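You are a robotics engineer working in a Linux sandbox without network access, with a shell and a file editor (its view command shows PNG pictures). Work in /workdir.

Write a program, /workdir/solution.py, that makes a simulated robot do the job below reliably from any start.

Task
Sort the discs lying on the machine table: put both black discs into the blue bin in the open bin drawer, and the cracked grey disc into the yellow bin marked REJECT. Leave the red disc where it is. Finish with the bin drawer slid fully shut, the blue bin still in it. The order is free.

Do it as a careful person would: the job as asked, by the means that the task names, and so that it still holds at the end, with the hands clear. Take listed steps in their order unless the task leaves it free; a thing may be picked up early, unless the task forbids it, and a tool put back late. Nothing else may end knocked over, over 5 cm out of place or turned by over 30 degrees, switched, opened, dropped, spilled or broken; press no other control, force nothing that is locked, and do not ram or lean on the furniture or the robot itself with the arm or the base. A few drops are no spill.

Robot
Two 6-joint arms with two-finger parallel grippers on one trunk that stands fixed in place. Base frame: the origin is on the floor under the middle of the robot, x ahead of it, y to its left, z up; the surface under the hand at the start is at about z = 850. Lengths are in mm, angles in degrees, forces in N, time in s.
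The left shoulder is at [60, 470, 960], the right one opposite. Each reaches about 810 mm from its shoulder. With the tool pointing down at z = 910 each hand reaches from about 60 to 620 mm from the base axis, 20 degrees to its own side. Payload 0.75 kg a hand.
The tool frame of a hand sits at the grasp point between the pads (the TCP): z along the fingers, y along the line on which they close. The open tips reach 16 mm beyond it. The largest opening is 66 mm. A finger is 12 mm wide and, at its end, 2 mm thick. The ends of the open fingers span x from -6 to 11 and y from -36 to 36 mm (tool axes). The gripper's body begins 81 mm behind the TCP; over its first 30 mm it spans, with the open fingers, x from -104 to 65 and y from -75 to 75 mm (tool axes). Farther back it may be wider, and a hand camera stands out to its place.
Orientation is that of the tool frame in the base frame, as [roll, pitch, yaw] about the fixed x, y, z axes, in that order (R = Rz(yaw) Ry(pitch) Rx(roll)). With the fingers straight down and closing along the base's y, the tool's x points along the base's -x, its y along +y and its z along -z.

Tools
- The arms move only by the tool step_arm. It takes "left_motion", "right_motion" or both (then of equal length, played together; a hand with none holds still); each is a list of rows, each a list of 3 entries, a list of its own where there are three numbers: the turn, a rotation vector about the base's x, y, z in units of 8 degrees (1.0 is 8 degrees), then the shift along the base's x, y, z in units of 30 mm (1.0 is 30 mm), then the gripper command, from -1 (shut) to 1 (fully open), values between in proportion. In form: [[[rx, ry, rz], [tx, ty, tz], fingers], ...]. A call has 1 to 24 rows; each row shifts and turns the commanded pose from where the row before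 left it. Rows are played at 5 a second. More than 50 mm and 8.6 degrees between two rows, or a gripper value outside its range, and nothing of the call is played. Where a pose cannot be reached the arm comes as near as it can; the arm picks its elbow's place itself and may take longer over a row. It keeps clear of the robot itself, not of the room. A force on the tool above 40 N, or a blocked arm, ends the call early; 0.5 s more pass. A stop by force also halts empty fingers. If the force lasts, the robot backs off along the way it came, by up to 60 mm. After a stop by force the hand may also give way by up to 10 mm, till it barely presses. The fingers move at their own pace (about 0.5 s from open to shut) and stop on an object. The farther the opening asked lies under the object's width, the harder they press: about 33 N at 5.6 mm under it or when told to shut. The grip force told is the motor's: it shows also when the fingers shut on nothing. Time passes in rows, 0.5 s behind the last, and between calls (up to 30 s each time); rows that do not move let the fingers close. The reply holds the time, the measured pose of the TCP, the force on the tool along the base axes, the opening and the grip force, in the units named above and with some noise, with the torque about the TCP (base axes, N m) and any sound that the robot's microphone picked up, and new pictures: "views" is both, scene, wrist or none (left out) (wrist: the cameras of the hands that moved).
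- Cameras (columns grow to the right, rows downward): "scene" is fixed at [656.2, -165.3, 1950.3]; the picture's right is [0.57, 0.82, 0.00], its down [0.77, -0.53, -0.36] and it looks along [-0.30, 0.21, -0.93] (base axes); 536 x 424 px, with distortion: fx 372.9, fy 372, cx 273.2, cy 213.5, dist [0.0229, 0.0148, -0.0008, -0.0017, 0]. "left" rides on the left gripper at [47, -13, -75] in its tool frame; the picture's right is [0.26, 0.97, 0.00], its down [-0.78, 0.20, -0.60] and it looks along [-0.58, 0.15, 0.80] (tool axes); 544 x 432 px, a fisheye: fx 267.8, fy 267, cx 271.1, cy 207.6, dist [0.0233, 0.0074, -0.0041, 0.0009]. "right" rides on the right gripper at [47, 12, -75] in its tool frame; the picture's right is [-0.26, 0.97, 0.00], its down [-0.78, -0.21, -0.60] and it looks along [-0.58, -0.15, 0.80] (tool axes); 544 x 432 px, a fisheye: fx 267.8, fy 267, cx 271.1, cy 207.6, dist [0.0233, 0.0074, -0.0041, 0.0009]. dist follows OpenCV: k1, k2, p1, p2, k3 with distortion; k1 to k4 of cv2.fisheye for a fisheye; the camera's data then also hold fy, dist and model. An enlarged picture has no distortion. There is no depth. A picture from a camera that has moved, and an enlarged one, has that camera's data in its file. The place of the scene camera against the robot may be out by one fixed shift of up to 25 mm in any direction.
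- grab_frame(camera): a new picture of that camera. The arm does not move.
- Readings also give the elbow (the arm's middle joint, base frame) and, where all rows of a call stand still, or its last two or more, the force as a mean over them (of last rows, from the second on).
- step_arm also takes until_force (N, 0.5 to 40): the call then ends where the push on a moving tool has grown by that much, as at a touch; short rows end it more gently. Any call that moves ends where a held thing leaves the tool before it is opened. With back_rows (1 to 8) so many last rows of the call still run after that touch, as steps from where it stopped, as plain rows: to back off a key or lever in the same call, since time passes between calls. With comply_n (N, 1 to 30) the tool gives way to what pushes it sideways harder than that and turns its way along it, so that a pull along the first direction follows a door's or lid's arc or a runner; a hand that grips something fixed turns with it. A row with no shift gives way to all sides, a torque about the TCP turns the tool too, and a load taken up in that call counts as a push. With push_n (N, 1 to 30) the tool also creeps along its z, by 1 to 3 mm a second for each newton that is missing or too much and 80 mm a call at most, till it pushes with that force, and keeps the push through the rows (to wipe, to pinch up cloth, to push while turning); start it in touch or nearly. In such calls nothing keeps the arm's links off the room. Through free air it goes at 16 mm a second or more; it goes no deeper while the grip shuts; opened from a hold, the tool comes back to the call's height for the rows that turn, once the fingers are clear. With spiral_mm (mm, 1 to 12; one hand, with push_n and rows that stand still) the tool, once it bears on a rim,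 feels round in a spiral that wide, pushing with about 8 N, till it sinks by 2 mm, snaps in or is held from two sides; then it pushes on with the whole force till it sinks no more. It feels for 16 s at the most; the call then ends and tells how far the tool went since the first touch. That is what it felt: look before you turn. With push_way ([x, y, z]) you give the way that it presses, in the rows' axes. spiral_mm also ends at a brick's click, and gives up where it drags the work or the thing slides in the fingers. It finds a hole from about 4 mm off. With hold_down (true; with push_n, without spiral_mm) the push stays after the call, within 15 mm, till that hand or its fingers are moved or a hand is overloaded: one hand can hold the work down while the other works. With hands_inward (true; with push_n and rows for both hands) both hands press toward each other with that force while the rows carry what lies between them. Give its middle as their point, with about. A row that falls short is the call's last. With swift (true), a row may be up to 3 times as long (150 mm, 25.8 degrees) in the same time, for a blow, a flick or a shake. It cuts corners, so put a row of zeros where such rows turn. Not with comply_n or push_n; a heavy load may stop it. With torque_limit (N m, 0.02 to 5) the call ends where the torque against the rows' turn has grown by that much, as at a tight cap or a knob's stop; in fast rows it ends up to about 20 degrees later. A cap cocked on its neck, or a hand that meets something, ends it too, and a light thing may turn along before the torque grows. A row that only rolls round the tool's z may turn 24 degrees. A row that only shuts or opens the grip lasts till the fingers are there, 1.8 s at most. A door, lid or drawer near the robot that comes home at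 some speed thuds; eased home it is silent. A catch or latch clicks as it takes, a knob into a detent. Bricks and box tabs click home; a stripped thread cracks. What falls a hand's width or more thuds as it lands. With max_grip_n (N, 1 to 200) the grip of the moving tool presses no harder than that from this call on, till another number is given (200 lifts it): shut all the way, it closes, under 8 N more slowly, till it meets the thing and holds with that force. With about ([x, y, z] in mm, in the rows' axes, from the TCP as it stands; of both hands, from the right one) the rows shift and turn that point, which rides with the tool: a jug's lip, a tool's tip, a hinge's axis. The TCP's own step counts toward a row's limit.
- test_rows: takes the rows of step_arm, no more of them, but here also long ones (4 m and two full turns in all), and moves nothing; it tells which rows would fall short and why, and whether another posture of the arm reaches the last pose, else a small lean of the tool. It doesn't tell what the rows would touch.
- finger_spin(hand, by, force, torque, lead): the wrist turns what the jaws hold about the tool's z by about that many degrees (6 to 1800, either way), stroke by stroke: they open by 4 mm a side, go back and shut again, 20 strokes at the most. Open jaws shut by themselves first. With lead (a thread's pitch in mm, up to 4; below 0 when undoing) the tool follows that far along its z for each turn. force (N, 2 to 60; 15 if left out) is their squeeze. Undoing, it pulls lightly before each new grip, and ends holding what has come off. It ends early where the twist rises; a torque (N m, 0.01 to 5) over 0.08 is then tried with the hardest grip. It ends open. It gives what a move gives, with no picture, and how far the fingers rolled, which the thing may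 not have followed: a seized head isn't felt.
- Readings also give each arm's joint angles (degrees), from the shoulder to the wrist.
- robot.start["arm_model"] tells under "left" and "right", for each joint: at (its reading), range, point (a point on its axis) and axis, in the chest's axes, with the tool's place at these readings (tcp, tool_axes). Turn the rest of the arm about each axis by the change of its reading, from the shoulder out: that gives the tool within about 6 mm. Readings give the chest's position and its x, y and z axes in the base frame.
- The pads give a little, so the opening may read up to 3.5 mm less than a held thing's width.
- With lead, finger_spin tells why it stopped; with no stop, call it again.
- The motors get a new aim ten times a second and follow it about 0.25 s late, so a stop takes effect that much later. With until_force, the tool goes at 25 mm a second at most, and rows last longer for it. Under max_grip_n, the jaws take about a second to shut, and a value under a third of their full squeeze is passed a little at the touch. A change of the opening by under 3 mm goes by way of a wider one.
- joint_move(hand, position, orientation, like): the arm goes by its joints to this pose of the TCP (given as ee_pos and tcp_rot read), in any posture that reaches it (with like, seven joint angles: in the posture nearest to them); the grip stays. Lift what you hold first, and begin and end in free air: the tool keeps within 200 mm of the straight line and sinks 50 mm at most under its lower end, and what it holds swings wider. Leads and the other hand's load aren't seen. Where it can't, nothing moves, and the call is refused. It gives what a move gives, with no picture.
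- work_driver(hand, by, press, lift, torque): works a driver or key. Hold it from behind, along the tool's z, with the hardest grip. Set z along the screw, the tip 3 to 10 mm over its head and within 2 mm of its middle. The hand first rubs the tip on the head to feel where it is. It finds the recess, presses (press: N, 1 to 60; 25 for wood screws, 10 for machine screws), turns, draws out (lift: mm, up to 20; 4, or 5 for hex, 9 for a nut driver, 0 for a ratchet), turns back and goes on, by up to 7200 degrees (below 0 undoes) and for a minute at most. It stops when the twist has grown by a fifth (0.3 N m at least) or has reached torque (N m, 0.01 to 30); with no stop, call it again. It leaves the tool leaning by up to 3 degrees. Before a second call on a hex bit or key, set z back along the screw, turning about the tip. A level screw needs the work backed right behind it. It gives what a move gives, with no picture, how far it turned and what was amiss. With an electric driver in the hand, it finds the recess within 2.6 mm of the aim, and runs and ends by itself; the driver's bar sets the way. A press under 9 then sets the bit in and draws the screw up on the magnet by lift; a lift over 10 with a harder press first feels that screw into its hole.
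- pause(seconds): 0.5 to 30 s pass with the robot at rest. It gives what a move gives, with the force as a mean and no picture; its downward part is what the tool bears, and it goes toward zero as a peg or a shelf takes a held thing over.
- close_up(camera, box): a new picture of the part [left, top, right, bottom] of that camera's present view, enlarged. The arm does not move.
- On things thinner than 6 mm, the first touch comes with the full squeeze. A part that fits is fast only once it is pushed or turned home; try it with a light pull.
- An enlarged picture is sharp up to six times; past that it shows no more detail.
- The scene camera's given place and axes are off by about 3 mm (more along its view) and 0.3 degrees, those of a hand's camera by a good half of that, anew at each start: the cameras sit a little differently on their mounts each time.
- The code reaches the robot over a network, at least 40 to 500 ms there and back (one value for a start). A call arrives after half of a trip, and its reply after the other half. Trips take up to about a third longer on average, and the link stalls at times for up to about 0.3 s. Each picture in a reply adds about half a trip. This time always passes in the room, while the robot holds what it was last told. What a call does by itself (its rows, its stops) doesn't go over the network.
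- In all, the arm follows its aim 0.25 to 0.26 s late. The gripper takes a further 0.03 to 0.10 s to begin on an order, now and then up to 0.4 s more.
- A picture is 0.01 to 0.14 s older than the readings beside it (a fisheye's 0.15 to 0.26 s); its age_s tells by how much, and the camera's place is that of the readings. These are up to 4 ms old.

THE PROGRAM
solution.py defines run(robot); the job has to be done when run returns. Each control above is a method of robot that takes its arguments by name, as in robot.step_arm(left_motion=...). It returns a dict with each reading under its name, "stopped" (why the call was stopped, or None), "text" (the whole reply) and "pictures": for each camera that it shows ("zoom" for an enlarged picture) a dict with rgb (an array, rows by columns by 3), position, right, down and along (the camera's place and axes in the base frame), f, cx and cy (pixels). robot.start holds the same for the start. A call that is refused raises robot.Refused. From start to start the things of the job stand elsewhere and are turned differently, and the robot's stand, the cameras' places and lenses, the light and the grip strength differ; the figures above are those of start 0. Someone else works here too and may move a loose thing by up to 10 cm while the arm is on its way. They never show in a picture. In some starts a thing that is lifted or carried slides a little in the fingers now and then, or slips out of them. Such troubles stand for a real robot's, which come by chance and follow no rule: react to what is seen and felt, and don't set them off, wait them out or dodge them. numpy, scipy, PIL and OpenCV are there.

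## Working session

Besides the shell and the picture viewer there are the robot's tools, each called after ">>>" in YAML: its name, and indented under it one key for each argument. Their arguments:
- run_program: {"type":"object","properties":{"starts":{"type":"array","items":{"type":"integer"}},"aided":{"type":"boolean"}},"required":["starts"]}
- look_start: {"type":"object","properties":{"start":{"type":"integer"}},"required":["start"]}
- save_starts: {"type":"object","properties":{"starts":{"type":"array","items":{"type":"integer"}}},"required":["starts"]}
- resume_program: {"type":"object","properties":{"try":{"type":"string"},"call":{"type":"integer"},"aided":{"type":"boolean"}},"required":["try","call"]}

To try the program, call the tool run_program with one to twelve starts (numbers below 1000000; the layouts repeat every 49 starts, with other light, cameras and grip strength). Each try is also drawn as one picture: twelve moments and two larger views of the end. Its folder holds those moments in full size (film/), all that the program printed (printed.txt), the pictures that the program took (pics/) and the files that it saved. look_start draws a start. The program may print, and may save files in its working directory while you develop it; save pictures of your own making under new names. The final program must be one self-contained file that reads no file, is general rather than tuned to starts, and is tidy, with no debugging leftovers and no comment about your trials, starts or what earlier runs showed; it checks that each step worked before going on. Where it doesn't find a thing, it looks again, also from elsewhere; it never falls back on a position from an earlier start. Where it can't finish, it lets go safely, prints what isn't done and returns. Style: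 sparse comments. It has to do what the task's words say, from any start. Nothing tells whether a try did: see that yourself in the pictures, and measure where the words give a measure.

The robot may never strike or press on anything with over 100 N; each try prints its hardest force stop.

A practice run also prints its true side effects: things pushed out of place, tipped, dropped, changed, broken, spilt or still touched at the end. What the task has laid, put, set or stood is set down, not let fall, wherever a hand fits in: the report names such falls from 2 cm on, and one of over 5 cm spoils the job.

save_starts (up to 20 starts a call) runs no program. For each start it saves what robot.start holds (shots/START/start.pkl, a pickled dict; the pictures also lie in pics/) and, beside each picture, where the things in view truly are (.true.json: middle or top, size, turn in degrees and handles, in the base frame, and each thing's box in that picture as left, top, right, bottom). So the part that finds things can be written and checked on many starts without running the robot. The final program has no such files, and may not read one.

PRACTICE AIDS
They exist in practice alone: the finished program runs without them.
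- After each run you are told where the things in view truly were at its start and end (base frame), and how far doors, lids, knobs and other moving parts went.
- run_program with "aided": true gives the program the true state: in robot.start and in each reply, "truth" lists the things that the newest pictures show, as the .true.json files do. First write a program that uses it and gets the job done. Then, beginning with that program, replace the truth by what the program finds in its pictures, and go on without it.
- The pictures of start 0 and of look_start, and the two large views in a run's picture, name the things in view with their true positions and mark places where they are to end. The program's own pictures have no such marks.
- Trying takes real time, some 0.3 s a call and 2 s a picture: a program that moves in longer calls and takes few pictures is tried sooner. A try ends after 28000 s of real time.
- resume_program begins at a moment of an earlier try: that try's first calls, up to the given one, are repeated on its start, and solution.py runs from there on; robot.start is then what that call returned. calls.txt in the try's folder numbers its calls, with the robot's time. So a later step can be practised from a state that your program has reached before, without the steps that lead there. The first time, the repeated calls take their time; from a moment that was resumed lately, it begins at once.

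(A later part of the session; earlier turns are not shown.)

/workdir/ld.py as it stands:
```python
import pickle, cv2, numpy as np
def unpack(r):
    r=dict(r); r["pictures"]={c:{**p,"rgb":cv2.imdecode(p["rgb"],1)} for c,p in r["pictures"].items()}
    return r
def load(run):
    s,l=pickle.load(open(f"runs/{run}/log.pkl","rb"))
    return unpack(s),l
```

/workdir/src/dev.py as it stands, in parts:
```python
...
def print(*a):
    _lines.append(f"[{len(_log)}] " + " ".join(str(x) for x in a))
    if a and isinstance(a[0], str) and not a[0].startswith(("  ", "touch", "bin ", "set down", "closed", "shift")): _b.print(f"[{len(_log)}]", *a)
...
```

View /workdir/v/b.png

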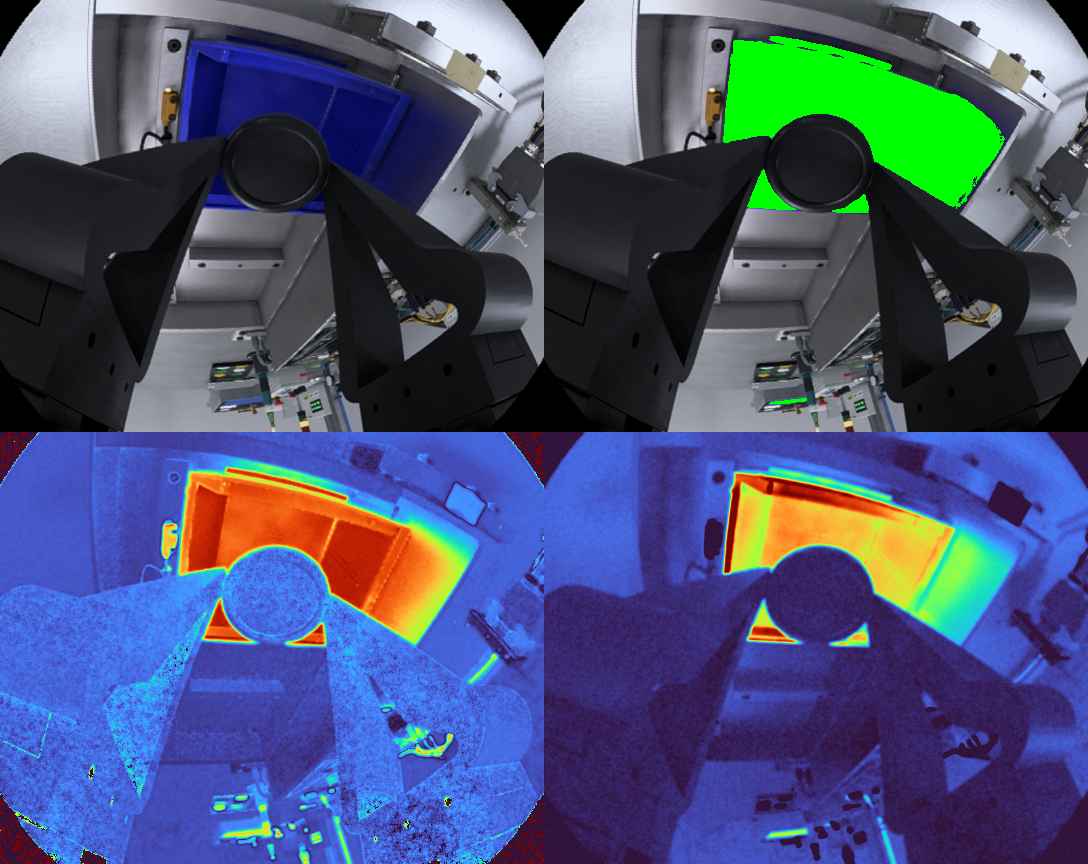

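```bash
cd /workdir && python3 - <<'EOF'
from ld import *
s,l=load("006_start0")
def show(a,b):
    for i in range(a,b):
        n,k,r=l[i]
        if n!="step_arm": print(i+1,n); continue
        m=np.array([x[1] for x in k["left_motion"]]).sum(0)*30
        print(i+1,len(k["left_motion"]),m.round(1),r["left_ee_pos"],r["left_tcp_rot"],r["left_ft_force"],r["left_gripper_width"])
show(30,43);print();show(96,106);print();show(724,752)
EOF
```

```text
31 2 [0. 0. 0.] [333.2, 164.8, 966.4] [176.4, 0.6, 157.3] [1.1, -1.1, 6.5] 66.0
32 grab_frame
33 4 [ -0.3  -3.5 -55. ] [332.4, 160.9, 911.8] [176.3, 0.3, 156.8] [3.0, -2.0, 5.4] 66.0
34 3 [  0.5   0.4 -26.4] [332.6, 160.3, 883.7] [176.2, -0.2, 156.4] [2.8, -2.5, 5.6] 66.0
35 2 [0. 0. 0.] [332.4, 160.4, 883.2] [176.1, -0.2, 156.4] [2.1, -1.3, 6.1] 66.0
36 grab_frame
37 3 [  0.8   0.3 -10.8] [333.0, 159.4, 872.8] [176.2, -0.1, 156.2] [1.9, -3.0, 6.3] 66.0
38 4 [  0.2   1.3 -11.4] [332.7, 159.7, 865.3] [176.5, 0.3, 156.0] [5.3, -8.6, 17.9] 66.0
39 1 [ 0.   0.  -2.5] [332.7, 159.8, 865.4] [176.6, 0.5, 156.0] [2.2, -6.6, 20.9] 66.0
40 2 [0. 0. 0.] [332.7, 159.8, 865.4] [176.7, 0.6, 156.0] [0.9, -5.3, 20.0] 66.0
41 grab_frame
42 2 [0. 0. 0.] [335.0, 162.6, 865.2] [176.4, 0.8, 156.3] [0.2, 0.3, 20.5] 38.9
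43 4 [ 0.  0. 30.] [330.4, 165.3, 871.6] [175.6, -1.7, 156.0] [-1.4, 2.8, -7.9] 38.9

97 3 [  2.3  -3.3 -25.8] [401.4, 3.0, 883.6] [175.5, 6.6, 137.4] [0.7, -0.7, 6.3] 63.9
98 2 [0. 0. 0.] [401.2, 3.0, 882.8] [175.5, 6.5, 137.3] [-0.4, 3.0, 4.0] 63.9
99 grab_frame
100 3 [  1.7  -1.5 -10.7] [402.0, 1.4, 873.1] [175.5, 6.6, 137.1] [2.8, -5.0, 6.5] 63.9
101 5 [  1.9  -0.7 -12. ] [402.6, 0.5, 865.8] [175.3, 6.4, 136.2] [-16.4, 24.1, 5.1] 63.7
102 1 [ 0.   0.  -2.5] [402.6, 0.5, 865.8] [175.3, 6.4, 136.1] [-7.6, 11.0, 11.2] 63.6
103 2 [0. 0. 0.] [402.6, 0.4, 865.8] [175.3, 6.4, 136.0] [-6.9, 9.9, 12.6] 63.6
104 grab_frame
105 2 [0. 0. 0.] [401.2, -2.7, 865.4] [175.7, 6.8, 136.4] [-14.0, 17.8, 6.2] 38.8
106 4 [-2.9  2.3 29.8] [398.7, 4.6, 869.6] [174.8, 4.5, 136.6] [-9.4, 12.3, -5.9] 38.8

725 2 [0. 0. 0.] [399.3, 2.6, 883.5] [175.6, 7.5, 152.8] [3.8, -4.4, 5.7] 63.9
726 grab_frame
727 3 [  2.    0.5 -11.2] [399.8, 2.7, 871.5] [175.3, 7.5, 151.7] [3.7, -6.6, 6.8] 63.9
728 4 [  2.6  -0.1 -10.1] [399.9, 2.6, 866.2] [175.4, 7.6, 151.6] [-4.8, 5.6, 8.6] 64.1
729 1 [ 0.   0.  -2.5] [399.9, 2.3, 866.1] [175.4, 7.6, 151.6] [-0.3, -1.9, 12.7] 63.6
730 2 [0. 0. 0.] [399.9, 2.3, 866.1] [175.4, 7.7, 151.5] [-3.7, 4.3, 11.9] 63.4
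731 grab_frame
732 5 [-3.   5.2 62.7] [397.4, 10.4, 892.8] [174.4, 5.2, 151.6] [-2.0, 2.5, -8.5] 63.8
733 1 [ 3.1 -6.8 -6.2] [402.4, 3.5, 892.4] [175.7, 7.8, 152.2] [16.5, -23.6, 1.4] 63.8
734 2 [0. 0. 0.] [402.5, 3.4, 892.6] [175.7, 7.9, 152.2] [14.5, -21.8, 1.2] 63.8
735 grab_frame
736 5 [ -1.4  -0.2 -20.2] [401.6, 4.3, 876.2] [175.9, 8.2, 152.4] [14.4, -20.4, 0.9] 63.8
737 5 [  0.6  -1.6 -14.8] [401.8, 3.3, 875.1] [176.0, 8.4, 151.9] [-3.9, 6.0, 1.4] 63.8
738 1 [ 0.   0.  -2.5] [402.3, 2.7, 875.0] [176.2, 8.7, 151.9] [-1.8, 3.1, 3.0] 63.8
739 2 [0. 0. 0.] [402.3, 2.6, 874.8] [176.2, 8.7, 151.9] [0.0, 1.8, 4.2] 63.8
740 grab_frame
741 3 [-2.7  8.6 43.6] [396.5, 11.3, 891.9] [174.5, 5.3, 151.3] [-2.4, 1.6, -8.1] 63.8
742 2 [ 3.5 -7.7 -5.5] [402.1, 4.8, 893.7] [175.5, 7.7, 152.5] [15.3, -23.6, 0.3] 63.8
743 2 [0. 0. 0.] [402.2, 4.5, 893.9] [175.6, 7.8, 152.5] [16.6, -23.6, 2.5] 63.8
744 grab_frame
745 5 [ -1.1  -1.3 -21.7] [401.7, 2.0, 883.3] [176.0, 8.7, 152.4] [10.3, -14.1, 3.2] 63.8
746 8 [  0.5   0.7 -22.1] [400.5, 1.3, 868.7] [175.9, 8.1, 151.9] [-12.8, 19.9, -1.2] 63.8
747 1 [ 0.   0.  -2.5] [400.6, 1.8, 866.9] [175.9, 7.9, 151.9] [-8.5, 12.5, 1.8] 63.8
748 1 [ 0.   0.  -2.5] [401.1, 0.9, 866.1] [176.0, 8.1, 151.9] [-4.5, 5.1, 5.1] 63.8
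749 2 [0. 0. 0.] [401.1, 0.9, 866.0] [176.0, 8.1, 151.9] [-3.1, 5.0, 5.0] 64.1
750 grab_frame
751 2 [0. 0. 0.] [401.9, 0.3, 866.2] [176.1, 8.4, 152.0] [-12.0, 17.6, 0.8] 39.1
752 4 [-3.4  1.5 29.8] [397.7, 6.5, 870.6] [174.9, 6.2, 151.7] [-1.6, 3.9, -8.2] 39.1
```

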